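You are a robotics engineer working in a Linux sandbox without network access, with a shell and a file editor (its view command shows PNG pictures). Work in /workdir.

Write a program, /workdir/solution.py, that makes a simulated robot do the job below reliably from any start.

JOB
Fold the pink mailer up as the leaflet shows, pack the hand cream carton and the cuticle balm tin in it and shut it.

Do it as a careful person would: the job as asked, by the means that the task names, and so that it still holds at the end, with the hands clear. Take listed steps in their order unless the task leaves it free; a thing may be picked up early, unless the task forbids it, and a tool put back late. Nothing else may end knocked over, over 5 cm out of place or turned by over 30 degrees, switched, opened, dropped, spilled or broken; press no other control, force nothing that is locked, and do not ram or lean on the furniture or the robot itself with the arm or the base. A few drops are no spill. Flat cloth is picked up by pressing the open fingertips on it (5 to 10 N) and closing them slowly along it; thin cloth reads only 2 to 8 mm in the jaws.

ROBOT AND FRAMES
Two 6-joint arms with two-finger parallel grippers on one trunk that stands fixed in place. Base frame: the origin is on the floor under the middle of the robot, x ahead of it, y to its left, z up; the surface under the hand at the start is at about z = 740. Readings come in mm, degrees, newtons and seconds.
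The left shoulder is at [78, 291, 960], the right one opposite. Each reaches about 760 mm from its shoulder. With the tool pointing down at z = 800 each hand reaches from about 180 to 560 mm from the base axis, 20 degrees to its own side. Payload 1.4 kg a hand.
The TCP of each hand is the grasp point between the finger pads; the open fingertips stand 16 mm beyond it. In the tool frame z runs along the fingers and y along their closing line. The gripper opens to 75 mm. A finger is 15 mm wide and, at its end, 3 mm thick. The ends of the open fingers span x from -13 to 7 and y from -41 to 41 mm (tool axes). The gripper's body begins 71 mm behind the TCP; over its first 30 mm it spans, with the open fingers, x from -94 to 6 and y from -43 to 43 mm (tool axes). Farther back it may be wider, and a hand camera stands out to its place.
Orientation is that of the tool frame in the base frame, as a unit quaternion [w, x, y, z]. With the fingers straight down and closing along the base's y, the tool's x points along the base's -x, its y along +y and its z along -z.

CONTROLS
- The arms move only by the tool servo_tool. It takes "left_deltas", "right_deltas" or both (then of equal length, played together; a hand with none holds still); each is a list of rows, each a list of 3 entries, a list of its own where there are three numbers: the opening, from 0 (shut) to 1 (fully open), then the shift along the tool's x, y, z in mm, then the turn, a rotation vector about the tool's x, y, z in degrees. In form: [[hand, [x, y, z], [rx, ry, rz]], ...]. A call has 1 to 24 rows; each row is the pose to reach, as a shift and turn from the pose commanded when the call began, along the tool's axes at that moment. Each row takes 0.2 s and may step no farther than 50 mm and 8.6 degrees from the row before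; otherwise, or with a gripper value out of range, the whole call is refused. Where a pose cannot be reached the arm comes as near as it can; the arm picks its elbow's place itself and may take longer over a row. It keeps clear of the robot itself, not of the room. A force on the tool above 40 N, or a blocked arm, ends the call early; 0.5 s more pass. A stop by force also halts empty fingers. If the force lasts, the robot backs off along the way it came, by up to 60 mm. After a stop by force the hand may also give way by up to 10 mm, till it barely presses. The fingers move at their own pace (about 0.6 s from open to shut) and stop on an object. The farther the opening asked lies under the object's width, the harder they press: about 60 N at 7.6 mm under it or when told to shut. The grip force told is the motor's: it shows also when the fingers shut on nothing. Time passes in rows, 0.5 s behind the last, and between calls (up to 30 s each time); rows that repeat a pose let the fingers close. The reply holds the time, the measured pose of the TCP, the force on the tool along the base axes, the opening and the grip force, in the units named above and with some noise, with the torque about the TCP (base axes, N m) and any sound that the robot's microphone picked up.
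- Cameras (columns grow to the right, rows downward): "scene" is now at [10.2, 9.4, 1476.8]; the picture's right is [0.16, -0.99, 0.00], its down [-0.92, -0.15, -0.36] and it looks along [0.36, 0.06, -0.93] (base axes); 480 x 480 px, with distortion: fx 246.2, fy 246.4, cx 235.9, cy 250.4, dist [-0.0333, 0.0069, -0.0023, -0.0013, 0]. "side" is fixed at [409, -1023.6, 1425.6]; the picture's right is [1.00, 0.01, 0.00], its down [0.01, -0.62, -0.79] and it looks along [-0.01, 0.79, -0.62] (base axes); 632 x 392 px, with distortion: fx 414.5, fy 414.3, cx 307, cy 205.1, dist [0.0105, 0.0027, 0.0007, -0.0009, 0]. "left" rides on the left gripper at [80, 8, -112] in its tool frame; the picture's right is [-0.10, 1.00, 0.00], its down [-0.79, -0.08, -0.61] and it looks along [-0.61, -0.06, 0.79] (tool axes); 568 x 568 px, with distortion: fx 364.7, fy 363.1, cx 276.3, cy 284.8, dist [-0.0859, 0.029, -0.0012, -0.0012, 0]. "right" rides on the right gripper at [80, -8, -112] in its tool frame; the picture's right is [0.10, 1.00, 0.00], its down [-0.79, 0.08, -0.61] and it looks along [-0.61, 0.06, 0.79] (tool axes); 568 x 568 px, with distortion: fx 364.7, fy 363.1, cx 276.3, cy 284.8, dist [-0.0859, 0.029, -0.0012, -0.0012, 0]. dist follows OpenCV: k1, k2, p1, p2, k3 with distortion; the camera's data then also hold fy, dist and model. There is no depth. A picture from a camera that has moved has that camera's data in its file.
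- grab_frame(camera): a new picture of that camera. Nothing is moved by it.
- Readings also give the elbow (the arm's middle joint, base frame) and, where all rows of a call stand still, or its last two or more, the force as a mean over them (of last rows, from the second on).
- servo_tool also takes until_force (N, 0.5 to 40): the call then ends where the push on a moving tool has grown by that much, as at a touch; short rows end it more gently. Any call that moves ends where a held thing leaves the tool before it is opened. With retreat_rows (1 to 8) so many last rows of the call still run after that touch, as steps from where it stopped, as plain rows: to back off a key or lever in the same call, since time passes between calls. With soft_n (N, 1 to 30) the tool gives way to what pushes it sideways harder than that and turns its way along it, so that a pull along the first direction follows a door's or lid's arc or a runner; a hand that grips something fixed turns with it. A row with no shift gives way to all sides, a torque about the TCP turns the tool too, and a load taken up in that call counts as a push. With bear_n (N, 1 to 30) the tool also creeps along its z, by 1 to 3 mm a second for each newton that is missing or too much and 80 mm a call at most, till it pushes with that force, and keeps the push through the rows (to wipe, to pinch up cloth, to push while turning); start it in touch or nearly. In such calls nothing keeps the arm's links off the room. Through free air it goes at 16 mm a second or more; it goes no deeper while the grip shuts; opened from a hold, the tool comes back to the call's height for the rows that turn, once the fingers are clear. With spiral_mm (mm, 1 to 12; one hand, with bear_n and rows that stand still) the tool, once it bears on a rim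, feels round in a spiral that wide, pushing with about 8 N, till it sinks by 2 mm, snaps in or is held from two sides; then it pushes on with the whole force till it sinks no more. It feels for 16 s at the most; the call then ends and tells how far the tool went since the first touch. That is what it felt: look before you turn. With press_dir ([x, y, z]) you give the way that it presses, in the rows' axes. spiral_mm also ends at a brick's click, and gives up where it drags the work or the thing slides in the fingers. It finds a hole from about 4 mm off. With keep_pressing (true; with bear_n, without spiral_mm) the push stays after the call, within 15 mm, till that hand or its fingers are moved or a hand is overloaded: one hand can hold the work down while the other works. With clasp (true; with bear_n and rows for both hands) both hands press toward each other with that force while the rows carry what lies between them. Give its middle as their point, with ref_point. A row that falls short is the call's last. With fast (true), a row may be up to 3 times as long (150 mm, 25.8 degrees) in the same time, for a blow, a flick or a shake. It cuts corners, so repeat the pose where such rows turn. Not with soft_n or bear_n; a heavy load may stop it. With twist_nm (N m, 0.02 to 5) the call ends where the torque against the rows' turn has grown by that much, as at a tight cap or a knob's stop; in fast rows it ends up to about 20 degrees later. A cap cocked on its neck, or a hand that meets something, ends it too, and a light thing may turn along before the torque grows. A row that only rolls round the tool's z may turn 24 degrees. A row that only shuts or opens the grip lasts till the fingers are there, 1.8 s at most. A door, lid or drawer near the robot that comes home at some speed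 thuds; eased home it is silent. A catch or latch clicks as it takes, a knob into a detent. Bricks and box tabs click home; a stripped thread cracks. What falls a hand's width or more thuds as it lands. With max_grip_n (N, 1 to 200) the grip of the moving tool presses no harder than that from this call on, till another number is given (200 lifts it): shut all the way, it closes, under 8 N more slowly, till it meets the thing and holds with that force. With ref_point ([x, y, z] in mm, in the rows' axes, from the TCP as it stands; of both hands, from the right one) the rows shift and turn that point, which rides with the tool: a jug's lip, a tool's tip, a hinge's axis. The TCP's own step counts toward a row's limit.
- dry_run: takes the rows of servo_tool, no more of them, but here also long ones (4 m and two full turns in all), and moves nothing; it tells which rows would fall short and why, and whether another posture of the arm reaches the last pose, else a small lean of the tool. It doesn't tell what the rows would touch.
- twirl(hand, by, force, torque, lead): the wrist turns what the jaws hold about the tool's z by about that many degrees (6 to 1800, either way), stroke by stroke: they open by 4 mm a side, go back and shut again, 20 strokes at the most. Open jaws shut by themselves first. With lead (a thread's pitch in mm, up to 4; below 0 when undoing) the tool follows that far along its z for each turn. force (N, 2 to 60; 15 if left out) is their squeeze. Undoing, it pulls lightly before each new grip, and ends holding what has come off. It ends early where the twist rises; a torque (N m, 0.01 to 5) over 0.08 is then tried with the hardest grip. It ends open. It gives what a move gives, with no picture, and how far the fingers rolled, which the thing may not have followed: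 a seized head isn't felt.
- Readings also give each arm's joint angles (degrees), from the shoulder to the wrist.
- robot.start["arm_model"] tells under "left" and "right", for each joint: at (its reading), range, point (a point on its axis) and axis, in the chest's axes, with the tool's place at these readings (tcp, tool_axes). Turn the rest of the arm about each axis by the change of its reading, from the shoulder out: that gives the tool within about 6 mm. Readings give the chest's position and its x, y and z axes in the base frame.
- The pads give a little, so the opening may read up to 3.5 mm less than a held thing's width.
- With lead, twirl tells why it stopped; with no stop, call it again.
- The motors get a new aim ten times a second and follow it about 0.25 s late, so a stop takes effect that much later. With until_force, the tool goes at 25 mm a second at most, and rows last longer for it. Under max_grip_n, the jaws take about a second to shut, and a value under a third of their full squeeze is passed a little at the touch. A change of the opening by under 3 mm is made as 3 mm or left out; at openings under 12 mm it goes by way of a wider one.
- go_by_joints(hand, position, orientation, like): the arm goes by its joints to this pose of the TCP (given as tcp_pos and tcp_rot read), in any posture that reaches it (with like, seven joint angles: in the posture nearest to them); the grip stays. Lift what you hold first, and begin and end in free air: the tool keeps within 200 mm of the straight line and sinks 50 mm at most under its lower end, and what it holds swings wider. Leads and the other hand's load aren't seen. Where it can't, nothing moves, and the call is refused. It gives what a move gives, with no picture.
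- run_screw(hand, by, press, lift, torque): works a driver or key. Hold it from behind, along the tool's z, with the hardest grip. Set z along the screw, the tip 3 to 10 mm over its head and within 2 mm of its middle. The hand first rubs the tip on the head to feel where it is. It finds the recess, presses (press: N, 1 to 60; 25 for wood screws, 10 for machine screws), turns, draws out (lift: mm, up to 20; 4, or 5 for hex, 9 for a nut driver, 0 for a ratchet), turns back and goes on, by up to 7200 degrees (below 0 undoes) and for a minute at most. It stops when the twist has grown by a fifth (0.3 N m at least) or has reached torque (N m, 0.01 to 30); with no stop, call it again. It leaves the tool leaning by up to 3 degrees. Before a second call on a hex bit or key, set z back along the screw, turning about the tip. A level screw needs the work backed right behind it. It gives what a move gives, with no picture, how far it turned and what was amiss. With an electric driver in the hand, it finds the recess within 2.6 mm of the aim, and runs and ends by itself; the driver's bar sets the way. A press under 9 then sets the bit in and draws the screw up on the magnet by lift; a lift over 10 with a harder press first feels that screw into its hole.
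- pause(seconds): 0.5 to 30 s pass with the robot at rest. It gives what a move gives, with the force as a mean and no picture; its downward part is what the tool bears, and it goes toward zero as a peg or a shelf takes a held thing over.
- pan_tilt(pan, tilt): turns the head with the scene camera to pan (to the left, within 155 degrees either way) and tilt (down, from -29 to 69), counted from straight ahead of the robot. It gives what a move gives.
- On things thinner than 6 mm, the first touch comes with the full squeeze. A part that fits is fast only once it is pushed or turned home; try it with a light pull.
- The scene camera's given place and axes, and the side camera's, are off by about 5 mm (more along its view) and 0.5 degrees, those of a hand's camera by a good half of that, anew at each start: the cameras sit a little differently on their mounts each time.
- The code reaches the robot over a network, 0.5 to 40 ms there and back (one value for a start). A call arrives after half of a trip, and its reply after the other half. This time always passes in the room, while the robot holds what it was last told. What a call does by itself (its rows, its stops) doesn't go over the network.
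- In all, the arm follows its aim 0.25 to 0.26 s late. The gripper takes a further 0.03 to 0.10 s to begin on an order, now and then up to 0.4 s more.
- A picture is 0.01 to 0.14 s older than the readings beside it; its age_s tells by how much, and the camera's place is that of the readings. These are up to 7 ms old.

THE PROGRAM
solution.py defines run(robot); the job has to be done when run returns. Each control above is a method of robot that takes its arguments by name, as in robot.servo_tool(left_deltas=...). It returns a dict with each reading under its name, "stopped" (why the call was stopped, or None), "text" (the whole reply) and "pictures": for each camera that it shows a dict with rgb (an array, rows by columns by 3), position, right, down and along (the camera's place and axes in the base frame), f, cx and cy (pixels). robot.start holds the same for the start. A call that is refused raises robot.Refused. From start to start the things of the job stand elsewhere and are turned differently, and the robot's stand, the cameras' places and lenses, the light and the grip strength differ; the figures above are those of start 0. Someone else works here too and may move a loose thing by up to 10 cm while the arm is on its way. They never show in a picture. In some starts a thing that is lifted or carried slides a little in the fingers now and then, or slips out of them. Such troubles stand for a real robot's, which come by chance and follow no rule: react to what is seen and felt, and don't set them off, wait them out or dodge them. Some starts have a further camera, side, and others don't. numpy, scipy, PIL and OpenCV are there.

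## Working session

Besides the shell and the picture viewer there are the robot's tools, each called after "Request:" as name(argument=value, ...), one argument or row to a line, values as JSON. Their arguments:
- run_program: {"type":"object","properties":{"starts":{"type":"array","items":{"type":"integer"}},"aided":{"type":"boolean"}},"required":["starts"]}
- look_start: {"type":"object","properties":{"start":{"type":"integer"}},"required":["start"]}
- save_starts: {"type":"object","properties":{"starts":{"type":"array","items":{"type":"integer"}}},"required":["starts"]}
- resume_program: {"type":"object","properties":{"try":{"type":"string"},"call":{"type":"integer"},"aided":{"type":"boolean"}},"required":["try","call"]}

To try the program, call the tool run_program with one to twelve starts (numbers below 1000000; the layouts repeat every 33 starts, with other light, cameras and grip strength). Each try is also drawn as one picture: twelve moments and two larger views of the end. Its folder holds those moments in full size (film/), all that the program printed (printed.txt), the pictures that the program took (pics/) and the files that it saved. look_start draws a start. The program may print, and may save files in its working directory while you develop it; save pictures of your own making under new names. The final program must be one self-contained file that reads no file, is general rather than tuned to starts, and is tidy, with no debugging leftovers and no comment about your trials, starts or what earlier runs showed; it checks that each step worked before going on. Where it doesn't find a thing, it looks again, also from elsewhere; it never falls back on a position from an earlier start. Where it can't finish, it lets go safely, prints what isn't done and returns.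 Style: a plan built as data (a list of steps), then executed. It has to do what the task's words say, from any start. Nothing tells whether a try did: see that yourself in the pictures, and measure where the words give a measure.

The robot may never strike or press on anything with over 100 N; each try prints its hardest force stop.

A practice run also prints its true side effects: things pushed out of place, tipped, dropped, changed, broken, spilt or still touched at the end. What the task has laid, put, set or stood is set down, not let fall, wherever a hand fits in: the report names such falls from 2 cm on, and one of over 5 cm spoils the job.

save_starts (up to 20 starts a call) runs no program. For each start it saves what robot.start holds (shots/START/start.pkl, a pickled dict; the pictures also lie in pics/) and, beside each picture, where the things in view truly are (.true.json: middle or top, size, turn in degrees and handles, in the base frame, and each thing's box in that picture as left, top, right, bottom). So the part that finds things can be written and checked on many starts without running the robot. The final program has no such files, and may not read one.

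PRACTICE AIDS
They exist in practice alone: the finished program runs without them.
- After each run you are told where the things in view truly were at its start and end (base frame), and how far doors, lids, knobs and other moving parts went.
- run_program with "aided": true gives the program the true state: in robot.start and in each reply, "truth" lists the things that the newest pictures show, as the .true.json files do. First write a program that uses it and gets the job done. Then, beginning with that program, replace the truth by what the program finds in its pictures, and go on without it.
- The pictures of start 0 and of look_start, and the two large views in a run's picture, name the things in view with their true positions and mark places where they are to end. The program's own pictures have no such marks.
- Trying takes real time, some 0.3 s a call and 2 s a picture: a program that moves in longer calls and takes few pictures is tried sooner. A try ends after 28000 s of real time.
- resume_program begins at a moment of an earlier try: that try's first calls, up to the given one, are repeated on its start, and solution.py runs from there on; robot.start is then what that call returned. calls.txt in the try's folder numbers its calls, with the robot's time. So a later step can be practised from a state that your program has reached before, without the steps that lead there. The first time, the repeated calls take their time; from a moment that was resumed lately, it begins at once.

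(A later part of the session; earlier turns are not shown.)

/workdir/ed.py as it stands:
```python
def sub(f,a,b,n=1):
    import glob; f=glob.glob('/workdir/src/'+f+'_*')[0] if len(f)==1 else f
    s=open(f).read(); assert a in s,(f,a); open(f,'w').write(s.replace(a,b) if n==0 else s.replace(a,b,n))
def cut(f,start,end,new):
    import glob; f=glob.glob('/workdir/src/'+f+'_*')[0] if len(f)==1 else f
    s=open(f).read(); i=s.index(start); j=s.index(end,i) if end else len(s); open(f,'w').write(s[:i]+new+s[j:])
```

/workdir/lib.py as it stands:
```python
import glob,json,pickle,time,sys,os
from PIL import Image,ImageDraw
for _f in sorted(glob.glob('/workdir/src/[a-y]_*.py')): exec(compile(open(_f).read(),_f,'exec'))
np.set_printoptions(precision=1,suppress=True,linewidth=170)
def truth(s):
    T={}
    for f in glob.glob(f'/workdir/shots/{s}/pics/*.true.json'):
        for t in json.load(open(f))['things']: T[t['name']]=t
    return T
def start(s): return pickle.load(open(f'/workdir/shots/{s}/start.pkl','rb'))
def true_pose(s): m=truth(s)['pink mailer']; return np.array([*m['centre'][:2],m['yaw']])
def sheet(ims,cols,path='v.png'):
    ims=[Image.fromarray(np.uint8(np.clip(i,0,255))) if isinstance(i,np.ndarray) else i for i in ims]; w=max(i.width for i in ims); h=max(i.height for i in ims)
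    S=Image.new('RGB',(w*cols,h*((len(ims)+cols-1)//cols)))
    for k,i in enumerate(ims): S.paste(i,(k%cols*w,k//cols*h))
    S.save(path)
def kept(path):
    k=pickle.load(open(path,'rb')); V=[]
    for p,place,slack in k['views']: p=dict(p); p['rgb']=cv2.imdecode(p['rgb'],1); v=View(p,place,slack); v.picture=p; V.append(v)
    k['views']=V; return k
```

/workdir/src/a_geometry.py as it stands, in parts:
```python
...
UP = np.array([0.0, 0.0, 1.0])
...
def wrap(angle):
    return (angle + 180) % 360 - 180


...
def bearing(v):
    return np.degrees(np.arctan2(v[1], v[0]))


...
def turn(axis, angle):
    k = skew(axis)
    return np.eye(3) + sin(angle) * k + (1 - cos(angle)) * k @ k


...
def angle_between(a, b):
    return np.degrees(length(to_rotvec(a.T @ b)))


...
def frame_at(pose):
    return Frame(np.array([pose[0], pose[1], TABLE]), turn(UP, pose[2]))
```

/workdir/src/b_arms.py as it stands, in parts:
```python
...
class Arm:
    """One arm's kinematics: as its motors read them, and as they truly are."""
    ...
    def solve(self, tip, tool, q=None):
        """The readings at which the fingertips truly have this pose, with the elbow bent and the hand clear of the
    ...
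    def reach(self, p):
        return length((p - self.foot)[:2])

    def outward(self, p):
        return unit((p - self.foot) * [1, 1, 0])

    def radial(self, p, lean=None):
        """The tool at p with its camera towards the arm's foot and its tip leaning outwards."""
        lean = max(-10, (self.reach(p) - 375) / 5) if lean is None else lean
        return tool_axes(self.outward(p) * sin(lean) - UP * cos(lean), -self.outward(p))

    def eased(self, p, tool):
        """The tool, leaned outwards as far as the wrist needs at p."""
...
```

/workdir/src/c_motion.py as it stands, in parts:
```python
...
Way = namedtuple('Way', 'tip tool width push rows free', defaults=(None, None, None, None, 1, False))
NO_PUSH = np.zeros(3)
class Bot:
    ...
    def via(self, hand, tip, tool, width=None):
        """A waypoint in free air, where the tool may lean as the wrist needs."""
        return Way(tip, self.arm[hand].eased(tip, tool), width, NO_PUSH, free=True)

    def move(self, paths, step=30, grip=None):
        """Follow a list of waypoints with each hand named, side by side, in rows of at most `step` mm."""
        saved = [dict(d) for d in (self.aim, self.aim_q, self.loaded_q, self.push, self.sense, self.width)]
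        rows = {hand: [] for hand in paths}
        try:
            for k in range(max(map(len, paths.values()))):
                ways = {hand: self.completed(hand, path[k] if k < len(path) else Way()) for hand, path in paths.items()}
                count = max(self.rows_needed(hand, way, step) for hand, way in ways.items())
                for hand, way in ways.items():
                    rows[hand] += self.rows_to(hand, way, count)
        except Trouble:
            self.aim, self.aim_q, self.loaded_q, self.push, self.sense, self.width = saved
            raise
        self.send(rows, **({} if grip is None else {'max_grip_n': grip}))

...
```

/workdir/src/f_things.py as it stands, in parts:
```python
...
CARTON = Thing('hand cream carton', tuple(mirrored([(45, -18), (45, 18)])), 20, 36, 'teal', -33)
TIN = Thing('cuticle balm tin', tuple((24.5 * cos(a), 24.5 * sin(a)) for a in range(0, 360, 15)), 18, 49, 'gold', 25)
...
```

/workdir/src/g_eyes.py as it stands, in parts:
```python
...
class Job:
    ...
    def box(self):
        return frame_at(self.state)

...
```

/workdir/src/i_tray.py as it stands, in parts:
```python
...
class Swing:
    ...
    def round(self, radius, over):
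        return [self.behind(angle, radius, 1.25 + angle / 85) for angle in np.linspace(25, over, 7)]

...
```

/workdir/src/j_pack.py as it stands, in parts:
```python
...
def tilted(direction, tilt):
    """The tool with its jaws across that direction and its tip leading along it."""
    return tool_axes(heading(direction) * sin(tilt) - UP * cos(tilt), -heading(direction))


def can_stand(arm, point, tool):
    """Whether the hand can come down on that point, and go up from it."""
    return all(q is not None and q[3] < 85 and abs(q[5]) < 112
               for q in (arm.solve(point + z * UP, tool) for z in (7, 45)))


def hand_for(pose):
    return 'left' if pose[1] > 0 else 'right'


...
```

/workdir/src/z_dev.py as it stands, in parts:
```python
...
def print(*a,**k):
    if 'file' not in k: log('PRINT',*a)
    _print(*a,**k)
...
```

```bash
cd /workdir; cat src/j_pack.py | sed -n '1,/^def pack(/p'; sed -n '20,$p' src/f_things.py
```

```text
# ========================================================================================================= packing

def tilted(direction, tilt):
    """The tool with its jaws across that direction and its tip leading along it."""
    return tool_axes(heading(direction) * sin(tilt) - UP * cos(tilt), -heading(direction))


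def can_stand(arm, point, tool):
    """Whether the hand can come down on that point, and go up from it."""
    return all(q is not None and q[3] < 85 and abs(q[5]) < 112
               for q in (arm.solve(point + z * UP, tool) for z in (7, 45)))


def hand_for(pose):
    return 'left' if pose[1] > 0 else 'right'


Grasp = namedtuple('Grasp', 'direction tilt short')     # short is how far before the thing's middle it is taken
Load = namedtuple('Load', 'hand thing tip tool')        # what a hand carries, and the pose in which it took it


def grasps(job, thing, tilts, shorts=(0,)):
    """The ways in which the nearer hand can take the thing."""
    pose = job.things[thing.name]
    arm, point = job.bot.arm[hand_for(pose)], frame_at(pose).origin
    outward = bearing(arm.outward(point))
    directions = (pose[2], pose[2] + 180) if thing is CARTON else outward + np.array([0, -45, 45, -90, 90])
    directions = sorted(directions, key=lambda direction: abs(wrap(direction - outward)))
    return (Grasp(direction, tilt, short) for short, tilt, direction in product(shorts, tilts, directions)
            if can_stand(arm, point - short * heading(direction), tilted(direction, tilt)))


def from_work(job, points):
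    """How far points lie from the way that the mailer's middle has yet to go."""
    way = np.r_[np.linspace(job.box.point(*MIDDLE)[:2], [job.depth, 0], 12), [[job.depth + 105, 0]]]
    return np.linalg.norm(np.asarray(points)[..., None, :2] - way, axis=-1).min(-1)


def in_box(job, thing):
    if thing.name not in job.things or not side_locked(job, 'left'):
        return False
    u, v, _ = job.box.local(frame_at(job.things[thing.name]).origin)
    return abs(u) < SIDE_WALL and abs(v) < WALL


def packed(job, thing):
    return thing.name in job.packed


def ready(job, thing):
    """Whether the thing is in the box, or lies out of the way where it can be taken as the box needs it."""
    return packed(job, thing) or in_box(job, thing) or (
        thing.name in job.things and from_work(job, job.things[thing.name]) > 325
        and any(grasps(job, thing, [PACK_TILT])))


def look_into_box(job, hand, thing):
    """The thing's pose on the box's floor, and how well the hand's camera sees it there from above."""
    box, k = job.box, SIDE[hand]
    job.bot.move({hand: [job.bot.via(hand, box.point(k * 10, -45, 135), box.tool([0, .15, -1], [k, 0, 0]), 75)]})
    return search_thing(job.refine(hand), job.bench, thing, job.state[:3], 75, CARD)


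def look_at(job, hand, thing, pose):
    """The thing's pose on the bench near this one, and how well the hand's camera sees it there from above."""
    arm, point = job.bot.arm[hand], frame_at(pose).origin
    tool = arm.eased(point + 100 * UP, arm.radial(point, 0))
    job.bot.move({hand: [job.bot.via(hand, point - 110 * tool[:, 2], tool, 75)]})
    return search_thing(job.view(hand), job.bench, thing, pose, 120)


def sight_thing(job, hand, thing):
    """Take the thing's pose from close by."""
    inside, pose = in_box(job, thing), job.things.pop(thing.name)
    seen, score = look_into_box(job, hand, thing) if inside else look_at(job, hand, thing, pose)
    if score < .4:
        raise Trouble(f'the {thing.name} is not where it was seen')
    job.things[thing.name] = seen
    if length(seen[:2] - pose[:2]) > 22:
        raise Trouble(f'the {thing.name} lies elsewhere than it was seen')
    return seen


def seek_thing(job, thing):
    """Look for the thing with the scene camera, then in the box, then all over the bench with the hands' cameras."""
    def sightings():
        job.park()
        yield search_bench(job.view('scene'), job.bench, thing)
        if side_locked(job, 'left'):
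            yield look_into_box(job, 'left', thing)
        for hand, (x, y) in product(HANDS, ((260, 480), (300, 300), (380, 170), (480, 330))):
            point = np.array([x, -SIDE[hand] * y, TABLE + 290])
            job.bot.move({hand: [job.bot.via(hand, point, job.bot.arm[hand].radial(point, 0), 75)]})
            yield search_bench(job.view(hand), job.bench, thing)
            job.park([hand])

    pose = next((pose for pose, score in sightings() if score > .45), None)
    if pose is None:
        raise Trouble(f'the {thing.name} is not in sight')
    job.things[thing.name] = pose


def pick(job, thing, direction, tilt, short):
    """Feel for the ground beside the thing and take it by its sides; gives the hand and its height in the grip."""
    bot, hand = job.bot, hand_for(job.things[thing.name])
    pose = sight_thing(job, hand, thing)
    if thing is CARTON:
        direction += wrap(2 * (pose[2] - direction)) / 2
    point, tool = frame_at(pose).origin - short * heading(direction), tilted(direction, tilt)
    bot.move({hand: [bot.via(hand, point + 115 * UP - 45 * heading(direction), tool, min(75, thing.width + 26)),
                     bot.via(hand, point + 78 * UP, tool)]})
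    for z in (32, 16):
        bot.move({hand: [Way(point + z * UP, tool, rows=2)]})
        bot.settle(hand)
    bot.move({hand: [Way(point + 2 * UP, push=-2.5 * UP), Way(rows=2)]})
    touch = bot.tip(hand)[0][2] - TABLE
    bot.move({hand: [Way(point + (touch + 3) * UP, push=NO_PUSH), Way(width=0, rows=6)]}, grip=25)
    if not 15 < bot.opening(hand) < thing.width + 4:
        raise Trouble(f'the grip missed the {thing.name}')
    del job.things[thing.name]
    bot.carrying = Load(hand, thing, *bot.aim[hand])
    return hand, bot.tip(hand)[0][2] - TABLE - touch + 4


def set_down(bot, point, spare):
    """Lower the load till it stands, with the fingertips at that point, and let it go."""
    hand, thing = bot.carrying[:2]
    bot.move({hand: [Way(point + 12 * UP)]}, step=20)
    bot.settle(hand)
    bot.move({hand: [Way(point, push=-2 * UP, rows=3), Way()]})
    bot.carrying = None
    bot.move({hand: [Way(width=thing.width + spare, push=NO_PUSH, rows=3), Way(point + 32 * UP)]}, step=25)


def put_back(bot):
    """Set the load down where it was taken."""
    hand, _, tip, tool = bot.carrying
    here = bot.tip(hand)[0]
    high = np.r_[here[:2], max(here[2], TABLE + 90)]
    bot.move({hand: [Way(high, push=NO_PUSH), Way(tip + 85 * UP, tool, free=True)]}, step=20)
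    set_down(bot, tip, 8)


def waiting_place(job, thing, tilt):
    """A bare spot out of the way, and a direction, in which the thing can be set down and taken again."""
    hand = hand_for(job.things[thing.name])
    arm, points = job.bot.arm[hand], map_points()[::5, ::5].reshape(-1, 3)
    others = [pose[:2] for name, pose in job.things.items() if name != thing.name] + [np.zeros(2)]
    points = points[(job.bench.room(points) > 65) & (job.bench.gap(points) > 130) & (from_work(job, points) > 360)
                    & (np.linalg.norm(points[:, None, :2] - others, axis=2).min(1) > 140)]
    for point in sorted(points, key=lambda p: length(p[:2] - [390, -SIDE[hand] * 400]))[:30]:
        for direction in bearing(arm.outward(point)) + np.array([0, -45, 45, -90, 90]):
            if all(can_stand(arm, point, tilted(direction, t)) for t in (tilt, PACK_TILT)):
                return point, direction
    raise Trouble(f'there is no place for the {thing.name}')


def turn_carton(job, thing):
    """Push one end of a carton that lies too far off and crosswise, so that it turns to point at the arm."""
    bot, hand = job.bot, hand_for(job.things[thing.name])
    arm, point = bot.arm[hand], frame_at(job.things[thing.name]).origin
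    outward = bearing(arm.outward(point))
    tool = next((tilted(outward, tilt) for tilt in (35, 45, 53, 10, -20)
                 if arm.solve(point + 48 * heading(outward) + 11 * UP, tilted(outward, tilt)) is not None), None)
    if tool is None or thing is not CARTON:
        raise Trouble(f'the {thing.name} is out of reach')
    pose = sight_thing(job, hand, thing)
    askew = wrap(2 * (pose[2] - outward)) / 2
    pivot, last = frame_at(pose).origin - 40 * heading(outward + askew), askew - np.sign(askew) * 38
    path = [pivot + turn(UP, outward + angle) @ [72, np.sign(askew) * gap, 11]
            for angle, gap in ((askew, 45), (askew, 21), ((askew + last) / 2, 21), (last, 21), (last, 35))]
    bot.move({hand: [bot.via(hand, path[0] + 60 * UP, tool, 0), Way(path[0] + 30 * UP, tool), Way(path[0] + 4 * UP)]})
    del job.things[thing.name]
    bot.settle(hand)
    bot.move({hand: [Way(p) for p in path[1:]] + [Way(path[-1] + 40 * UP), bot.via(hand, point + 130 * UP, tool)]}, step=12)


def put_aside(job, thing):
    """Move the thing out of the mailer's way, to where it can be taken later."""
    if thing.name not in job.things:
        return seek_thing(job, thing)
    grasp = next(grasps(job, thing, (20, 35, 5, 45, -10, -25, 50), (0, 28) if thing is CARTON else (0,)), None)
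    if grasp is None:
        turn_carton(job, thing)
        return seek_thing(job, thing)
    point, direction = waiting_place(job, thing, grasp.tilt)
    hand, z = pick(job, thing, *grasp)
    bot, tool, tip = job.bot, tilted(direction, grasp.tilt), point - grasp.short * heading(direction) + z * UP
    bot.move({hand: [Way(bot.aim[hand][0] + 15 * UP), Way(tip + 15 * UP, tool, free=True)]}, step=20)
    set_down(bot, tip, 20)
    pose, score = look_at(job, hand, thing, np.r_[point[:2], direction])
    if score > .4:
        job.things[thing.name] = pose


def pack(job, thing):
            corners = thing.outline @ turn(UP, yaw)[:2, :2].T
            foot = corners + (at[:2] - pose[:2] - corners) * thing.height / (at[2] - TABLE - floor)
            hull = cv2.convexHull(np.int32((np.r_[corners, foot][:, ::-1] / cell + margin) * 16))
            inside = cv2.fillConvexPoly(np.zeros((2 * margin + 1,) * 2, np.uint8), hull, 255, cv2.LINE_AA, 4) / 255
            ring = cv2.dilate(inside, cv2.getStructuringElement(cv2.MORPH_ELLIPSE, (18 // cell + 1,) * 2)) - inside
            shape = cv2.matchTemplate(seen, np.float32(inside / inside.sum() - ring / ring.sum()) / 2, cv2.TM_CCORR)
            colour = cv2.matchTemplate(marked, np.float32(inside / inside.sum()), cv2.TM_CCORR)
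            _, score, _, (column, row) = cv2.minMaxLoc(shape * np.clip(colour / .04, 0, 1) * on_bench)
            found.append((score, np.r_[pose[:2] + cell * np.array([row - half, column - half]), yaw]))
        score, pose = max(found, key=lambda f: f[0])
    return pose, score


def search_bench(view, bench, thing):
    return search_thing(view, bench, thing, np.r_[450, 0, 0], 650)


def read_map(chart, points, outside):
    return sample(chart, to_cells(points).reshape(-1, *np.shape(points)[-2:-1] or [1], 2), outside).squeeze()


class Bench:
    """The bench top as the scene camera shows it: where it ends and where something else stands on it."""

    def __init__(self, view, state):
        card = view.from_above(view.card) > .5
        wood = view.from_above(view.wood) > .5
        _, parts = cv2.connectedComponents(cv2.morphologyEx(np.uint8(wood | card), cv2.MORPH_OPEN, np.ones((5, 5))))
        bare = parts == np.bincount(parts[outline_map(view, state) > 0], minlength=2)[1:].argmax() + 1
        wood = cv2.morphologyEx(np.uint8(bare & wood), cv2.MORPH_OPEN, np.ones((5, 5)))
        top = cv2.fillConvexPoly(np.zeros(MAP_SIZE, np.uint8), cv2.convexHull(cv2.findNonZero(wood)), 1)
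        free = cv2.morphologyEx(np.uint8(bare), cv2.MORPH_CLOSE, np.ones((23, 23))) & top
        taken = cv2.morphologyEx(top & ~free, cv2.MORPH_OPEN, np.ones((13, 13)))
        self.room_map = CELL * cv2.distanceTransform(free, cv2.DIST_L2, 5)
        self.gap_map = CELL * cv2.distanceTransform(1 - taken, cv2.DIST_L2, 5)
        self.edge = MAP_CORNER[0] + CELL * top[:, int(to_cells([0, 0])[0])].argmax()

    def room(self, points):
        """How far these points lie inside the bare part of the top."""
        return read_map(self.room_map, points, 0)

    def gap(self, points):
        """How far these points lie from whatever else stands on the top."""
        return read_map(self.gap_map, points, 999)
```

```bash
cd /workdir; time (seq 0 32 | OMP_NUM_THREADS=1 xargs -P2 -I{} sh -c 'python3 fake.py {} q 2>&1 | uniq' > fake_all.txt); sed -E 's/ liftf liftf liftt liftt raiseb foldf turnb turnb liftl liftl liftr liftr foldl foldr setw raisel raiser rolll rollr/ ~/; s/foldl foldr foldt bendl shutl/~/' fake_all.txt | cut -c1-150
```

```text
0 TROUBLE put the hand cream carton aside the left hand cannot reach [205. 356. 850.] 187
0 could not put the hand cream carton aside
0 puth puth puth puth puth puth puth puth puth puth puth puth 16 36
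1 puth layb layb ~ packh packc ~ 965 507
2 putc layb layb ~ packh packc ~ 967 506
4 TROUBLE put the hand cream carton aside the left hand cannot reach [222. 319. 850.] 187
4 could not put the hand cream carton aside
4 puth puth puth puth puth puth puth puth puth puth puth puth 14 36
3 puth putc layb ~ packh packc ~ 981 526
5 puth putc layb ~ packh packc ~ 979 525
6 puth putc layb ~ packh packc ~ 977 526
7 puth putc layb layb ~ packh packc ~ 990 531
9 TROUBLE put the hand cream carton aside the left hand cannot reach [246. 288. 850.] 187
9 could not put the hand cream carton aside
9 puth puth puth puth puth puth puth puth puth puth puth puth 16 36
10 TROUBLE put the hand cream carton aside the left hand cannot reach [249. 351. 850.] 187
10 could not put the hand cream carton aside
10 puth puth puth puth puth puth puth puth puth puth puth puth 15 36
8 putc layb ~ packh packc ~ 947 499
  ~~ pack the cuticle balm tin ## r plate 0
11 puth layb layb ~ packh packc ~ 964 506
12 puth putc layb ~ packh packc ~ 985 526
13 puth putc layb ~ packh packc ~ 987 526
14 puth putc layb ~ packh packc ~ 979 526
15 puth putc layb layb ~ packh packc ~ 995 532
17 TROUBLE put the cuticle balm tin aside the right hand cannot reach [ 280. -362.  855.] 187
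17 could not put the cuticle balm tin aside
17 putc putc putc putc putc putc putc putc putc putc putc putc 12 37
18 TROUBLE put the cuticle balm tin aside the right hand cannot reach [ 270. -244.  855.] 187
18 could not put the cuticle balm tin aside
18 puth putc putc putc putc putc putc putc putc putc putc putc putc 43 63
16 puth layb ~ packh packc ~ 948 500
19 puth layb layb ~ packh packc ~ 963 506
20 puth putc layb ~ packh packc ~ 975 525
21 puth putc layb ~ packh packc ~ 982 526
22 putc layb ~ packh packc ~ 949 499
23 puth putc layb layb ~ packh packc ~ 991 532
24 puth putc layb layb ~ packh packc ~ 992 532
25 putc layb ~ packh packc ~ 949 500
26 putc layb layb ~ packh packc ~ 963 506
27 TROUBLE bend the lid forwards the left hand cannot reach [536. -24. 888.] 94
27 could not bend the lid forwards
27 puth puth layb layb ~ packh packc foldl foldr foldt bendl bendl bendl bendl bendl 941 523
28 puth puth putc layb layb ~ packh packc ~ 1010 542
30 puth putc layb ~ packh packc ~ 982 526
29 puth puth putc layb layb ~ packh packc ~ 1018 543
31 puth putc layb ~ packh packc ~ 982 526
32 puth putc layb ~ packh packc ~ 979 526
real	5m2.837s
user	9m58.375s
sys	0m2.077s
```

```bash
cd /workdir; cat src/b_arms.py
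```

```text
# =========================================================================================================== arms

HANDS = ('left', 'right')
OTHER = {'left': 'right', 'right': 'left'}
SIDE = {'left': -1, 'right': 1}                     # the sign of u on a hand's side, with the lid away from the robot
JOINTS = [0, 1, 3, 4, 5, 6]                         # of the seven readings, those that move
TIP = np.array([0, 0, 16.0])                        # from the TCP to the fingertips
STIFFNESS = np.array([80, 80, 80, 10, 10, 10.0])    # N m per radian
FRICTION = np.array([.24, .8, .5, .35, .42, .42])   # how far a joint trails its command
TRAIL = FRICTION + [.12, 0, 0, 0, 0, 0]             # the same, with the play of the first joint
BIAS = np.array([0, 0, -.1, 0, 0, 0])
LEVER = 300.0                                       # turns of a camera are counted in mm at this distance

# What calibration finds: joint offsets, sag per N m, play, base shift, base tilt, camera shift, camera turn.
CAL_MEAN = np.r_[np.zeros(6), 0, .04, .06, .27, .27, 0, .12, .05, .05, .22, .15, .05, 0, 0, 0, 0, -.5, 0, np.zeros(6)]
CAL_SIGMA = np.r_[.8, .6, .6, 1.5, 1.5, 1.5, 1e-3, .03, .05, .15, .15, 1e-3, .07, .05, .05, .15, .15, .15,
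                  1.5, 1.5, 1.5, .3, .7, .05, 3.5, 2.5, 4, .3, .3, .3]

# Points round the hand, from the fingertips in the tool's axes: camera, rails and wrist.
HAND_HULL = np.array([[80 + x, y, z - 128] for x in (-20, 20) for y in (-20, 20) for z in (-20, 20)]
                     + [[x, y, z] for x in (-94, 6) for y in (-50, 50) for z in (-80, -110)]
                     + [[x, y, -210] for x in (-84, -4) for y in (-40, 40)] + [[0, 0, 0]], float)
WRIST = np.array([-44, 0, -160.0])


def clear_of_plate(tip, tool, margin=0):
    """Whether the hand keeps off the plate that the arms stand on."""
    hull = tip + HAND_HULL @ tool.T
    return not ((hull[:, 0] < 168 + margin) & (hull[:, 2] < 852 + margin)).any()


def read_pose(readings, hand):
    w, x, y, z = readings[hand + '_tcp_rot']
    return np.array(readings[hand + '_tcp_pos']), Rotation.from_quat([x, y, z, w]).as_matrix()


def read_camera(picture):
    return np.array(picture['position']), nearest_rotation(np.c_[picture['right'], picture['down'], picture['along']])


class Arm:
    """One arm's kinematics: as its motors read them, and as they truly are."""

    def __init__(self, start, hand):
        model, chest, axes = start['arm_model'][hand], np.array(start['chest position']), np.array(start['chest axes'])
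        self.at, self.range = np.array(model['at'])[JOINTS], np.array(model['range'])[JOINTS]
        self.points = np.array(model['point'])[JOINTS] @ axes + chest
        self.axes = np.array([unit(a) for a in np.array(model['axis'])[JOINTS]]) @ axes
        self.tcp, self.tool = model['tcp'] @ axes + chest, nearest_rotation((model['tool_axes'] @ axes).T)
        self.foot = self.points[0] * [1, 1, 0]
        self.cal = CAL_MEAN.copy()

    def chain(self, q):
        """The TCP, the tool's axes, and each joint's point and axis."""
        rot, shift, points, axes = np.eye(3), np.zeros(3), [], []
        for point, axis, angle in zip(self.points, self.axes, q - self.at):
            points.append(rot @ point + shift)
            axes.append(rot @ axis)
            rot = rot @ turn(axis, angle)
            shift = points[-1] - rot @ point
        return rot @ self.tcp + shift, rot @ self.tool, np.array(points), np.array(axes)

    def pose(self, q):
        return self.chain(q)[:2]

    def clip(self, q, margin=.5):
        return np.clip(q, self.range[:, 0] + margin, self.range[:, 1] - margin)

    def inverse(self, tcp, tool, q, margin=0):
        for _ in range(40):
            p, rot, points, axes = self.chain(q)
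            error = np.r_[tcp - p, 150 * to_rotvec(tool @ rot.T)]
            if length(error) < .05:
                break
            jac = np.r_[np.cross(axes, p - points).T, 150 * axes.T]
            step = np.degrees(np.linalg.solve(jac.T @ jac + 30 * np.eye(6), jac.T @ error))
            q = self.clip(q + step * min(1, 25 / np.abs(step).max()), margin)
        return q, length(error)

    def gravity(self, q):
        """The torque of the arm's own weight on each joint."""
        p, rot, points, axes = self.chain(q)
        centres = np.array([points[1:3].mean(0), points[2:4].mean(0), points[4], points[5], p + rot @ [-40, 0, -90]])
        masses, torque = np.array([1.3, 1.0, .45, .4, .7]), np.zeros(6)
        for j in range(1, 6):
            moment = masses[j - 1:] @ (centres[j - 1:] - points[j])
            torque[j] = 9.81e-3 * (moment[0] * axes[j, 1] - moment[1] * axes[j, 0])
        return torque

    def true_chain(self, q, lag=0):
        """As chain, with offsets, sag and play; lag tells on which side of its play the first joint rests."""
        load, cal = self.gravity(q), self.cal
        play = np.r_[-lag, np.tanh(load[1:] / .1)]
        p, rot, points, axes = self.chain(q + cal[:6] + cal[6:12] * load + cal[12:18] * play)
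        tilt, base = from_rotvec(np.radians(cal[21:24])), self.points[0]
        shift = base + cal[18:21] - tilt @ base
        return tilt @ p + shift, tilt @ rot, points @ tilt.T + shift, axes @ tilt.T, load, play

    def solve(self, tip, tool, q=None):
        """The readings at which the fingertips truly have this pose, with the elbow bent and the hand clear of the
        robot; None if there are none."""
        if q is None:
            q = np.array([-bearing(tip - self.foot), 45, 75, 45, 90, 0.0])
        tcp = tip - tool @ TIP
        q, error = self.inverse(tcp, tool, q)
        for _ in range(2):
            (p, rot), (true_p, true_rot) = self.pose(q), self.true_chain(q)[:2]
            q, error = self.inverse(tcp + p - true_p, tool @ true_rot.T @ rot, q, 1.5)
        from_shoulder = np.linalg.norm(tip + HAND_HULL @ tool.T - self.chain(q)[2][1], axis=1).min()
        return q if error < 1 and q[2] > 30 and from_shoulder > 80 and clear_of_plate(tip, tool) else None

    def between(self, first, last, t):
        """A posture on the way from one to another, raised where the joints alone would let the hand dip."""
        q = first + (last - first) * t
        p, tool = self.pose(q)
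        dip = (1 - t) * self.pose(first)[0][2] + t * self.pose(last)[0][2] - p[2]
        return self.inverse(p + dip * UP, tool, q, 1.5)[0] if dip > 1 else q

    def give(self, q, push):
        """How far the soft joints give way under a force and torque at the fingertips."""
        p, rot, points, axes = self.chain(q)
        return np.degrees(np.c_[np.cross(axes, p + rot @ TIP - points) / 1000, axes] @ push / STIFFNESS)

    def camera(self, q, lag, mount):
        """The true place of the hand's camera, and how it changes with the calibration."""
        p, rot, points, axes, load, play = self.true_chain(q, lag)
        at = p + rot @ (mount[0] + self.cal[24:27])
        look = rot @ from_rotvec(np.radians(self.cal[27:30])) @ mount[1]
        degree, zero = np.pi / 180, np.zeros((3, 3))
        joints = np.r_[np.cross(axes, at - points).T, LEVER * axes.T] * degree
        tilt = np.r_[-skew(at - self.points[0]), LEVER * np.eye(3)] * degree
        return (at, look), np.c_[joints, joints * load, joints * play, np.r_[np.eye(3), zero], tilt,
                                 np.r_[rot, zero], np.r_[zero, LEVER * degree * rot]]

    def reach(self, p):
        return length((p - self.foot)[:2])

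    def outward(self, p):
        return unit((p - self.foot) * [1, 1, 0])

    def radial(self, p, lean=None):
        """The tool at p with its camera towards the arm's foot and its tip leaning outwards."""
        lean = max(-10, (self.reach(p) - 375) / 5) if lean is None else lean
        return tool_axes(self.outward(p) * sin(lean) - UP * cos(lean), -self.outward(p))

    def eased(self, p, tool):
        """The tool, leaned outwards as far as the wrist needs at p."""
        for lean in range(0, 70, 3):
            leaned = turn(np.cross(self.outward(p), UP), lean) @ tool
            q = self.solve(p, leaned)
            if q is not None and q[3] < 82:
                return leaned
        return tool
```

```bash
cd /workdir; cat > p.py <<'EOF'
exec(open('ed.py').read())
cut('j',"    tool = arm.eased(point + 100 * UP, arm.radial(point, 0))","    job.bot.move({hand: [job.bot.via(hand, point - 110","""    for lean in (0, -12, -24, -36):
        tool = arm.eased(point + 100 * UP, arm.radial(point, lean))
        if all(arm.solve(point - far * tool[:, 2], tool) is not None for far in (90, 130)):
            break
""")
EOF
python3 p.py; cat > t5.py <<'EOF'
exec(open('lib.py').read())
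a=Arm(start(27),'left'); box=frame_at([438,0,270]); t0=box.tool([.5,.25,-1],[0,-1,0])
for p in ([530,-24,890],[530,-24,950],[536,-24,888]):
    p=np.array(p,float); t=a.eased(p,t0); print(angle_between(t,t0),a.solve(p,t),a.solve(p,t0))
print(a.range)
EOF
python3 t5.py;  for s in 0 4 9 10 17 18; do echo $s; done | OMP_NUM_THREADS=1 xargs -P2 -I{} sh -c 'python3 fake.py {} q 4 2>&1 | uniq'
```

```text
0.0 [26.9 60.9 33.8 60.1 72.7 33.6] [26.9 60.9 33.8 60.1 72.7 33.6]
6.0 [26.6 52.8 37.4 58.6 71.9 33.7] None
3.0000000000000013 [26.4 57.1 42.4 52.3 72.2 33.4] None
[[-148.  173.]
 [ -88.  118.]
 [   2.  175.]
 [ -88.   88.]
 [   2.  178.]
 [-118.  118.]]
4 TROUBLE put the hand cream carton aside the left hand cannot reach [222. 319. 742.] 190
4 could not put the hand cream carton aside
4 puth puth puth puth puth puth puth puth puth puth puth puth 183 169
0 TROUBLE put the hand cream carton aside the left hand cannot reach [162. 341. 855.] 190
0 could not put the hand cream carton aside
0 puth puth puth puth puth puth puth puth puth puth puth puth 14 37
10 TROUBLE put the hand cream carton aside the left hand cannot reach [249. 351. 850.] 190
10 could not put the hand cream carton aside
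10 puth puth puth puth puth puth puth puth puth puth puth puth 15 36
9 puth putc layb 81 60
17 TROUBLE put the cuticle balm tin aside the right hand cannot reach [ 280. -362.  855.] 190
17 could not put the cuticle balm tin aside
17 putc putc putc putc putc putc putc putc putc putc putc putc 12 37
18 TROUBLE put the cuticle balm tin aside the right hand cannot reach [ 270. -244.  855.] 190
18 could not put the cuticle balm tin aside
18 puth putc putc putc putc putc putc putc putc putc putc putc putc 43 63
```

```bash
cd /workdir; cat > p.py <<'EOF'
exec(open('ed.py').read())
cut('j',"    for lean in (0, -12, -24, -36):","    job.bot.move({hand: [job.bot.via(hand, point - 110","""    for roll, lean in product((0, 45, -45, 90, -90), (0, -15)):
        tool = arm.eased(point + 100 * UP, arm.radial(point, lean) @ turn(UP, roll))
        if all(arm.solve(point - far * tool[:, 2] - 8 * arm.outward(point), tool) is not None for far in (90, 130)):
            break
""")
cut('b',"        for lean in range(0, 70, 3):",None,'''        possible = []
        for lean in range(0, 70, 3):
            leaned = turn(np.cross(self.outward(p), UP), lean) @ tool
            q = self.solve(p, leaned)
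            if q is not None and q[3] < 82 and q[2] > 38:
                return leaned
            possible += [leaned] * (q is not None)
        return possible[0] if possible else tool

''')
sub('b','as far as the wrist needs at p','as far as the wrist and the elbow need at p')
EOF
python3 p.py; for s in 0 4 9 10 17 18; do echo $s; done | OMP_NUM_THREADS=1 xargs -P2 -I{} sh -c 'python3 fake.py {} q 4 2>&1 | uniq'
```

```text
4 TROUBLE put the hand cream carton aside the left hand cannot reach [222. 319. 742.] 190
4 could not put the hand cream carton aside
4 puth puth puth puth puth puth puth puth puth puth puth puth 183 169
0 TROUBLE put the hand cream carton aside the left hand cannot reach [162. 341. 855.] 190
0 could not put the hand cream carton aside
0 puth puth puth puth puth puth puth puth puth puth puth puth 14 37
9 puth putc layb 81 60
10 puth putc layb 75 59
17 TROUBLE put the cuticle balm tin aside the right hand cannot reach [ 280. -362.  855.] 190
17 could not put the cuticle balm tin aside
17 putc putc putc putc putc putc putc putc putc putc putc putc 12 37
18 TROUBLE put the cuticle balm tin aside the right hand cannot reach [ 270. -244.  855.] 190
18 could not put the cuticle balm tin aside
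18 puth putc putc putc putc putc putc putc putc putc putc putc putc 43 63
```

```bash
cd /workdir; cat > p.py <<'EOF'
exec(open('ed.py').read())
cut('c','        """A waypoint in free air, where the tool may lean as the wrist needs."""','    def move(','''        """A waypoint in free air, where the tool may lean as the wrist needs, and keep farther off the shoulder."""
        arm = self.arm[hand]
        for shift in range(0, 70 if arm.reach(tip) < 280 else 1, 10):
            moved = tip + shift * arm.outward(tip)
            leaned = arm.eased(moved, tool)
            if arm.solve(moved - 5 * arm.outward(tip), leaned) is not None:
                break
        return Way(moved, leaned, width, NO_PUSH, free=True)

''')
sub('j',"for q in (arm.solve(point + z * UP, tool) for z in (7, 45)))","for q in (arm.solve(point + z * UP - 5 * arm.outward(point), tool) for z in (0, 45)))")
EOF
python3 p.py; seq 0 32 | OMP_NUM_THREADS=1 xargs -P2 -I{} sh -c 'python3 fake.py {} q 4 2>&1 | uniq' | tr '\n' ';'; python3 fake.py 27 q
```

```text
0 puth putc layb layb 90 66;1 TROUBLE put the hand cream carton aside the left hand cannot reach [630. 233. 772.] 190;1 could not put the hand cream carton aside;1 puth puth puth puth puth puth puth puth puth puth puth puth 32 49;2 putc layb layb 62 40;3 puth putc layb 77 60;5 puth putc layb 76 59;4 puth putc layb 80 60;6 puth putc layb 75 60;7 puth putc layb layb 87 65;8 putc layb 43 33;10 puth putc layb 75 59;9 puth putc layb 81 60;11 puth layb layb 60 40;12 puth putc layb 81 60;14 puth putc layb 76 60;13 puth putc layb 85 60;16 puth layb 45 34;15 puth putc layb layb 92 66;17 putc layb 46 34;18 puth putc layb layb 89 67;19 puth layb layb 60 40;20 puth putc layb 73 59;21 puth putc layb 79 60;22 putc layb 46 33;23 puth putc layb layb 88 66;24 puth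 putc layb layb 88 66;25 putc layb 45 34;26 putc layb layb 58 40;27 puth puth layb layb 76 50;28 puth puth putc layb layb 107 76;29 puth putc layb layb 96 67;30 puth putc layb 79 60;31 puth putc layb 79 60;32 puth putc layb 77 60;27 puth puth layb layb liftf liftf liftt liftt raiseb foldf turnb turnb liftl liftl liftr liftr foldl foldr setw raisel raiser rolll rollr packh packc foldl foldr foldt bendl shutl 978 516
```

```bash
cd /workdir; cat > p.py <<'EOF'
exec(open('ed.py').read())
cut('j',"    return all(q is not None and q[3] < 85","def hand_for","""    postures = (arm.solve(point + z * UP + out * arm.outward(point), tool) for z, out in ((0, -5), (45, -5), (45, 3), (0, 3)))
    return all(q is not None and q[3] < 85 and abs(q[5]) < 112 for q in postures)


""")
EOF
python3 p.py; seq 0 32 | OMP_NUM_THREADS=1 xargs -P2 -I{} sh -c 'python3 fake.py {} q 4 2>&1 | uniq' | tr '\n' ';' | sed 's/ layb//g'; cat src/i_tray.py
```

```text
1 puth 62 41;0 puth putc 90 66;2 putc 62 40;3 puth putc 77 60;4 puth putc 80 60;5 puth putc 76 59;6 puth putc 75 60;7 puth putc 87 65;8 putc 43 33;9 puth putc 81 60;10 puth putc 75 59;11 puth 60 40;12 puth putc 81 60;13 puth putc 85 60;14 puth putc 76 60;16 puth 45 34;15 puth putc 92 66;17 putc 46 34;18 puth putc 89 67;19 puth 60 40;20 puth putc 73 59;21 puth putc 79 60;22 putc 46 33;23 puth putc 88 66;24 puth putc 88 66;25 putc 45 34;26 putc 58 40;28 puth puth putc 107 76;29 puth puth putc 113 77;27 TROUBLE put the hand cream carton aside the hand cream carton is out of reach 187;27 could not put the hand cream carton aside;27 puth puth puth puth puth puth puth puth puth puth puth puth 20 33;30 puth putc 79 60;31 puth putc 79 60;32 puth putc 77 60;# ========================================================================================================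 the tray

# How the tool leans out to the side, and swings towards the front, as an ear or a wing goes round: angle, lean, swing.
EAR_LEAN = {'front': [(0, 40, 55), (50, 45, 40), (100, 55, 20), (160, 55, 15)],
            'back': [(0, 58, 0), (50, 55, 10), (100, 45, 35), (160, 35, 60)]}
WING_LEAN = [(0, 50, 14), (50, 50, 18), (100, 48, 32), (160, 46, 48)]


def facing_pose(job):
    """The box before the robot with its front wall towards it."""
    return np.array([job.depth + 30, 0, job.state[2] + wrap(270 - job.state[2])])


def plan_carry(job, goal):
    """The hand, and its poses on the front wall, that take the box farthest towards the goal."""
    now, wall, plans = job.state[:3], job.angle('front'), []
    for hand, k, u in product(HANDS, (1, -1), (-45, 45)):
        arm, q, ways = job.bot.arm[hand], None, []
        for t in np.linspace(0, 1, 13):
            box = frame_at(now + (goal - now) * t)
            tip, tool = box.point(u, -WALL - 44 * cos(wall), 2 + 44 * sin(wall)), box.tool([0, cos(wall), -sin(wall)], [k, 0, 0])
            q = arm.solve(tip, tool, q)
            if q is None or abs(q[5]) > 110 or q[3] > 84 or arm.outward(tip) @ box.vector(0, 1, 0) < -.2:
                break
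            ways.append(Way(tip, tool))
        plans.append((len(ways) - (abs(q[5]) / 200 if len(ways) == 13 else 0), hand, ways))
    _, hand, ways = max(plans, key=lambda plan: plan[0])
    if len(ways) < 2:
        raise Trouble('no hand can take the front wall along')
    return hand, ways


def carry_box(job):
    """Slide and turn the box by its front wall."""
    bot, goal = job.bot, facing_pose(job)
    hand, ways = plan_carry(job, goal)
    job.park([OTHER[hand]])
    tip, tool = ways[0][:2]
    bot.move({hand: [bot.via(hand, tip - 100 * tool[:, 2] - job.box.vector(0, 40, 0), tool, 45),
                     bot.via(hand, tip - 60 * tool[:, 2], tool), Way(tip - 30 * tool[:, 2], tool), ways[0],
                     Way(width=0, rows=4)]}, grip=25)
    job.state[:3] += (goal - job.state[:3]) * (len(ways) - 1) / 12
    bot.move({hand: ways[1:]}, step=15)
    tip, tool = ways[-1][:2]
    bot.move({hand: [Way(width=45, rows=2), Way(tip - 45 * tool[:, 2]),
                     bot.via(hand, tip - 100 * tool[:, 2] - job.box.vector(0, 40, 0), tool)]})


def lift_side(job, hand):
    lift_flap(job, hand, f'{hand} inner', (SIDE[hand] * RIDGE, -5), 60, back=24)


def slanting(box, k, lean, swing):
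    """The tool leaning out to side k, swung towards the front."""
    return box.tool([-k * sin(lean) * cos(swing), sin(lean) * sin(swing), -cos(lean)], [-k * sin(swing), -cos(swing), 0])


def hold_floor(job, hand):
    """Pin the box down by its floor, leaning away from the other hand and from the lid."""
    bot, k, tool = job.bot, SIDE[hand], job.box.tool([-.58 * SIDE[hand], .6, -1], [0, -1, 0])
    bot.move({hand: [bot.via(hand, job.box.point(k * 35, -45, 110), tool)]})
    job.refine(hand)
    bot.move({hand: [Way(job.box.point(k * 12, -25, 80), tool, 0, rows=3), Way(job.box.point(-k * 6, -4, 50)),
                     Way(job.box.point(-k * 9, 0, 28), rows=2)]})
    bot.settle(hand)
    bot.move({hand: press(job.box.point(-k * 9, 0, CARD + 2), tool, 12)[1:]})


def let_go(job, hand):
    box, k = job.box, SIDE[hand]
    job.bot.move({hand: rise(job.bot, hand, 35) + [Way(box.point(k * 12, -25, 80)), Way(box.point(k * 60, -70, 130))]})


class Swing:
    """An ear or a wing as it turns about a point of its crease."""

    def __init__(self, job, hand, name, at, leans):
        panel = panel_frames(job.state)[PANELS[name].parent]
        self.arm, self.box, self.k, self.leans = job.bot.arm[hand], job.box, SIDE[hand], np.transpose(leans)
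        self.hinge, self.out, self.inside = panel.point(*at, CARD / 2), panel.vector(self.k, 0, 0), panel.vector(0, 0, 1)

    def ray(self, angle):
        return self.out * cos(angle) + self.inside * sin(angle)

    def behind(self, angle, radius, push=0, up=0):
        """The shut fingertips behind the flap when it stands at that angle."""
        tip = self.hinge + radius * self.ray(angle) - 5 * self.ray(angle + 90) + up * UP
        tip[2] = max(tip[2], TABLE + 14.5)
        lean, swing = (np.interp(angle, self.leans[0], column) for column in self.leans[1:])
        return Way(tip, self.arm.eased(tip, slanting(self.box, self.k, lean, swing)), 0, push * self.ray(angle + 90))

    def round(self, radius, over):
        return [self.behind(angle, radius, 1.25 + angle / 85) for angle in np.linspace(25, over, 7)]

    def back(self, radius, over):
        return [self.behind(angle, radius) for angle in np.linspace(over - 25, 80, 3)] + [self.behind(55, radius + 12)]


def fold_ears(job, hand):
    """Fold one side's ears in, well past square, and hold them there."""
    bot, k = job.bot, SIDE[hand]
    hold_floor(job, OTHER[hand])
    for wall, v, over in (('front', -WALL - 17, 133), ('back', WALL + 17, 138)):
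        name = f'{hand} {wall} ear'
        if job.angle(name) < EAR_IN:
            ear = Swing(job, hand, name, (k * 90, v), EAR_LEAN[wall])
            bot.move({hand: [ear.behind(-10, 90, up=90)._replace(free=True), ear.behind(-15, 80), ear.behind(-15, 42)]})
            job.expect({name: 88, wall: 68})
            bot.move({hand: [ear.behind(0, 38, 1)] + ear.round(38, over)}, step=20)
            bot.wait(8)
            bot.move({hand: ear.back(38, over) + [ear.behind(35, 70, up=60)]}, step=20)
    bot.move({hand: [job.lookout(hand)]})
    let_go(job, OTHER[hand])


def nudge_walls(job, hand):
    """Push the front and the back wall upright again, as folding the ears has leaned them out."""
    bot, k = job.bot, SIDE[hand]
    hold_floor(job, OTHER[hand])
    box = job.box
    job.expect({'front': 84, 'back': 82})
    bot.move({hand: [bot.via(hand, box.point(k * 150, -110, 110), box.tool([-k * .55, .36, -1], [0, -1, 0]), 0),
                     Way(box.point(k * 65, -115, 60)), Way(box.point(k * 65, -100, 48)),
                     Way(box.point(k * 65, -72, 50), push=box.vector(0, 2, 0), rows=4), Way(rows=2),
                     Way(box.point(k * 65, -95, 50), push=NO_PUSH), Way(box.point(k * 170, -100, 110)),
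                     Way(box.point(k * 190, 30, 70), slanting(box, k, 66, 6)),
                     Way(box.point(k * 170, 105, 50)), Way(box.point(k * 75, 105, 38)),
                     Way(box.point(k * 75, 64, 38), push=box.vector(0, -2, 0), rows=5), Way(rows=2),
                     Way(box.point(k * 75, 85, 38), push=NO_PUSH), Way(box.point(k * 170, 85, 50)),
                     Way(box.point(k * 220, 0, 90)), job.lookout(hand)]}, step=25)
    let_go(job, OTHER[hand])


def inner_bend(job, hand):
    """The angle between a side's outer and inner wall, which two creases share."""
    return job.angle(f'{hand} top') + job.angle(f'{hand} inner')


def raise_side(job, hand, top=91):
    """Pinch the inner wall and swing the outer wall up by it, against the ears."""
    bot, k, outer, inner = job.bot, SIDE[hand], f'{hand} outer', f'{hand} inner'
    hold_floor(job, OTHER[hand])
    side, first, bend = Crease(job.box, (k * SIDE_WALL, 0), (k, 0)), job.angle(outer), inner_bend(job, hand)

    def pinch(angle, bend, width, force=0, out=0, rows=1):
        slope = angle + bend
        tip = (side.point(18, 0, CARD / 2) + 70 * side.ray(angle) + (38 + out) * side.ray(slope)
               + max(0, width / 2 - 9) * (slope < 50) * side.ray(slope + 90))
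        return Way(tip, side.leaning(90 - max(36, slope), 28), width,
                   force * (1.5 * side.ray(angle) + 2 * side.ray(angle + 90)), rows)

    start = pinch(first, bend, 38, out=50)
    bot.move({hand: [bot.via(hand, start.tip + 60 * UP, start.tool, 38), start]})
    bot.settle(hand)
    bot.move({hand: [pinch(first, bend, 38, rows=4), pinch(first, max(bend, 34 - first), 0, rows=5)]}, grip=25)
    job.expect({outer: 55, inner: 25})
    bot.move({hand: [pinch(first + (top - first) * t, bend + (5 - bend) * t ** .7, 0, 1) for t in np.linspace(0, 1, 9)[1:]]},
             step=25)
    bot.wait(7)
    bot.move({hand: [pinch(angle, 15, 0, .3) for angle in (80, 65)] + [pinch(57, 22, 36, rows=3), pinch(57, 22, 36, out=45),
                                                                       job.lookout(hand)]}, step=25)
    let_go(job, OTHER[hand])


def roll_side(job, hand):
    """Roll an inner wall over the ears and down, till the fingers straddle the double wall."""
    bot, k = job.bot, SIDE[hand]
    hold_floor(job, OTHER[hand])
    side, first = Crease(job.box, (k * SIDE_WALL, 36), (k, 0)), job.angle(f'{hand} outer')
    slope, upright = first + inner_bend(job, hand), 92 + max(inner_bend(job, hand) + 5, 48)

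    def way(outer, inner, push, off=4):
        """The inner fingertip on the inner wall, with the two walls at these angles to the table."""
        tool, inward = side.leaning(np.interp(inner, [90, 135, 172, 250], [30, 20, 8, 1]), 51), side.ray(inner + 90)
        tip = side.point(0, 0, CARD / 2) + 66 * side.ray(outer) + 46 * side.ray(inner) - off * inward
        width = 62 if inner < 180 else 7 - 50 * cos(inner)
        return Way(tip + across(tool, side.ray(0)) * width / 2, tool, width, push * inward)

    start = way(first, slope, 0, 55)
    bot.move({hand: [bot.via(hand, start.tip + 40 * UP, start.tool, 62), start, way(first, slope, 0, 25)._replace(rows=2)]})
    bot.settle(hand)
    job.expect({f'{hand} outer': 90, f'{hand} top': 84, f'{hand} inner': 96})
    bot.move({hand: [way(first + (92 - first) * t, slope + (upright - slope) * t, 1 + 2 * t) for t in (0, .3, .6, 1)]
              + [way(92, inner, 3) for inner in (155, 172, 190, 208) if inner > upright + 5]}, step=15)
    bot.move({hand: [way(92, inner, 2)._replace(rows=2) for inner in (225, 240)]
              + [Way(side.point(0, -7, 25), width=18, push=NO_PUSH, rows=4)]}, grip=20)
    let_go(job, OTHER[hand])
    seat_tabs(bot, hand, side)
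    bot.move({hand: [Way(push=NO_PUSH), Way(width=45, rows=3), Way(side.point(40, 0, 100)), job.lookout(hand)]})


def seat_tabs(bot, hand, side):
    """Bear on the double wall's ridge with the palm, and squeeze it by turns till the tabs click home."""
    tool, clicks = side.leaning(0, 52), bot.clicks
    palm = np.r_[-25 * UP, np.cross(tool @ [.006, 0, -.087], -25 * UP)]
    bot.move({hand: [Way(side.point(0, -6, 21), tool, rows=3)]})
    for width in [18] + 7 * [0, 13]:
        with suppress(Trouble):
            bot.move({hand: [Way(side.point(0, -5, 18), tool, width, palm), Way(rows=6)]}, grip=25)
        if bot.clicks > clicks:
            break
```

```bash
cd /workdir; cat > t5.py <<'EOF'
exec(open('lib.py').read())
for s in range(33):
    T=truth(s); o=[]
    for t in (CARTON,TIN):
        p=np.array(T[t.name]['centre']); a=Arm(start(s),hand_for(p)); o.append((round(a.reach(p)),round(wrap(2*(T[t.name]['yaw']-bearing(a.outward(p))))/2)))
    print(s,o,end='; ')
a=Arm(start(0),'left')
for r in range(560,740,20):
    p=a.foot+[r,0,740]; print('\n',r,[t for t in range(20,66,5) if can_stand(a,p,tilted(0,t))],[(d,t) for d in (30,45,60) for t in (35,50) if can_stand(a,p,tilted(d,t))],end='')
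EOF
python3 t5.py; grep -h "thing\|STEP" runs/063_start28/log.txt | head -12
```

```text
0 [(155, -2), (372, 5)]; 1 [(574, 8), (383, -67)]; 2 [(350, 42), (380, -42)]; 3 [(444, 77), (443, 2)]; 4 [(163, 87), (354, -7)]; 5 [(350, 38), (378, -32)]; 6 [(318, 18), (416, -82)]; 7 [(649, 6), (529, -28)]; 8 [(341, -63), (458, -37)]; 9 [(187, 61), (198, 75)]; 10 [(196, 56), (467, 72)]; 11 [(539, -54), (221, -68)]; 12 [(403, -90), (374, -64)]; 13 [(405, -84), (456, 42)]; 14 [(227, -28), (463, 45)]; 15 [(245, 68), (287, -59)]; 16 [(400, 41), (470, 4)]; 17 [(336, -52), (273, 27)]; 18 [(472, 23), (263, -45)]; 19 [(243, -27), (407, -88)]; 20 [(453, -22), (398, -11)]; 21 [(238, -58), (388, -31)]; 22 [(447, -9), (402, -1)]; 23 [(515, 70), (471, -39)]; 24 [(506, -11), (477, -39)]; 25 [(429, -38), (383, 74)]; 26 [(405, 50), (359, 17)]; 27 [(648, 77), (588, -39)]; 28 [(623, -65), (506, 18)]; 29 [(525, 88), (313, 1)]; 30 [(384, -68), (313, 70)]; 31 [(362, 85), (506, -88)]; 32 [(453, 9), (487, 44)]; 
 560 [20, 25, 30, 35, 40, 45, 50, 55, 60, 65] [(30, 35), (30, 50), (45, 35), (45, 50), (60, 35), (60, 50)]
 580 [25, 30, 35, 40, 45, 50, 55, 60, 65] [(30, 35), (30, 50), (45, 35), (45, 50), (60, 50)]
 600 [30, 35, 40, 45, 50, 55, 60, 65] [(30, 35), (30, 50), (45, 50), (60, 50)]
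 620 [35, 40, 45, 50, 55, 60, 65] [(30, 50), (45, 50)]
 640 [40, 45, 50, 55, 60, 65] [(30, 50), (45, 50)]
 660 [45, 50, 55, 60, 65] [(30, 50)]
 680 [50, 55, 60, 65] []
 700 [55, 60, 65] []
 720 [60, 65] []0 STEP find the blank and calibrate t=0
66   thing carton [669 347 121] 0.74 err [-11. -11. 181.]
66   thing lm tin [ 548 -312    0] 0.65 err [-18.  -3. 163.]
70 STEP put the hand cream carton aside t=98
72   thing carton [677 350 124] 0.81 err [  7.    0.7 184.7]
80   thing carton [689 373 155] 0.78 err [ -0.4  -2.1 179.7]
80   thing lm tin [ 548 -313    0] 0.66 err [  0.6   3.2 163.7]
84 STEP put the hand cream carton aside t=122
86   thing carton [705 369 155] 0.83 err [ 15.6  -6.1 179.7]
111 STEP put the cuticle balm tin aside t=156
113   thing lm tin [ 552 -320    0] 0.76 err [  4.6  -3.8 163.7]
135 STEP lay the blank sideways t=186
```

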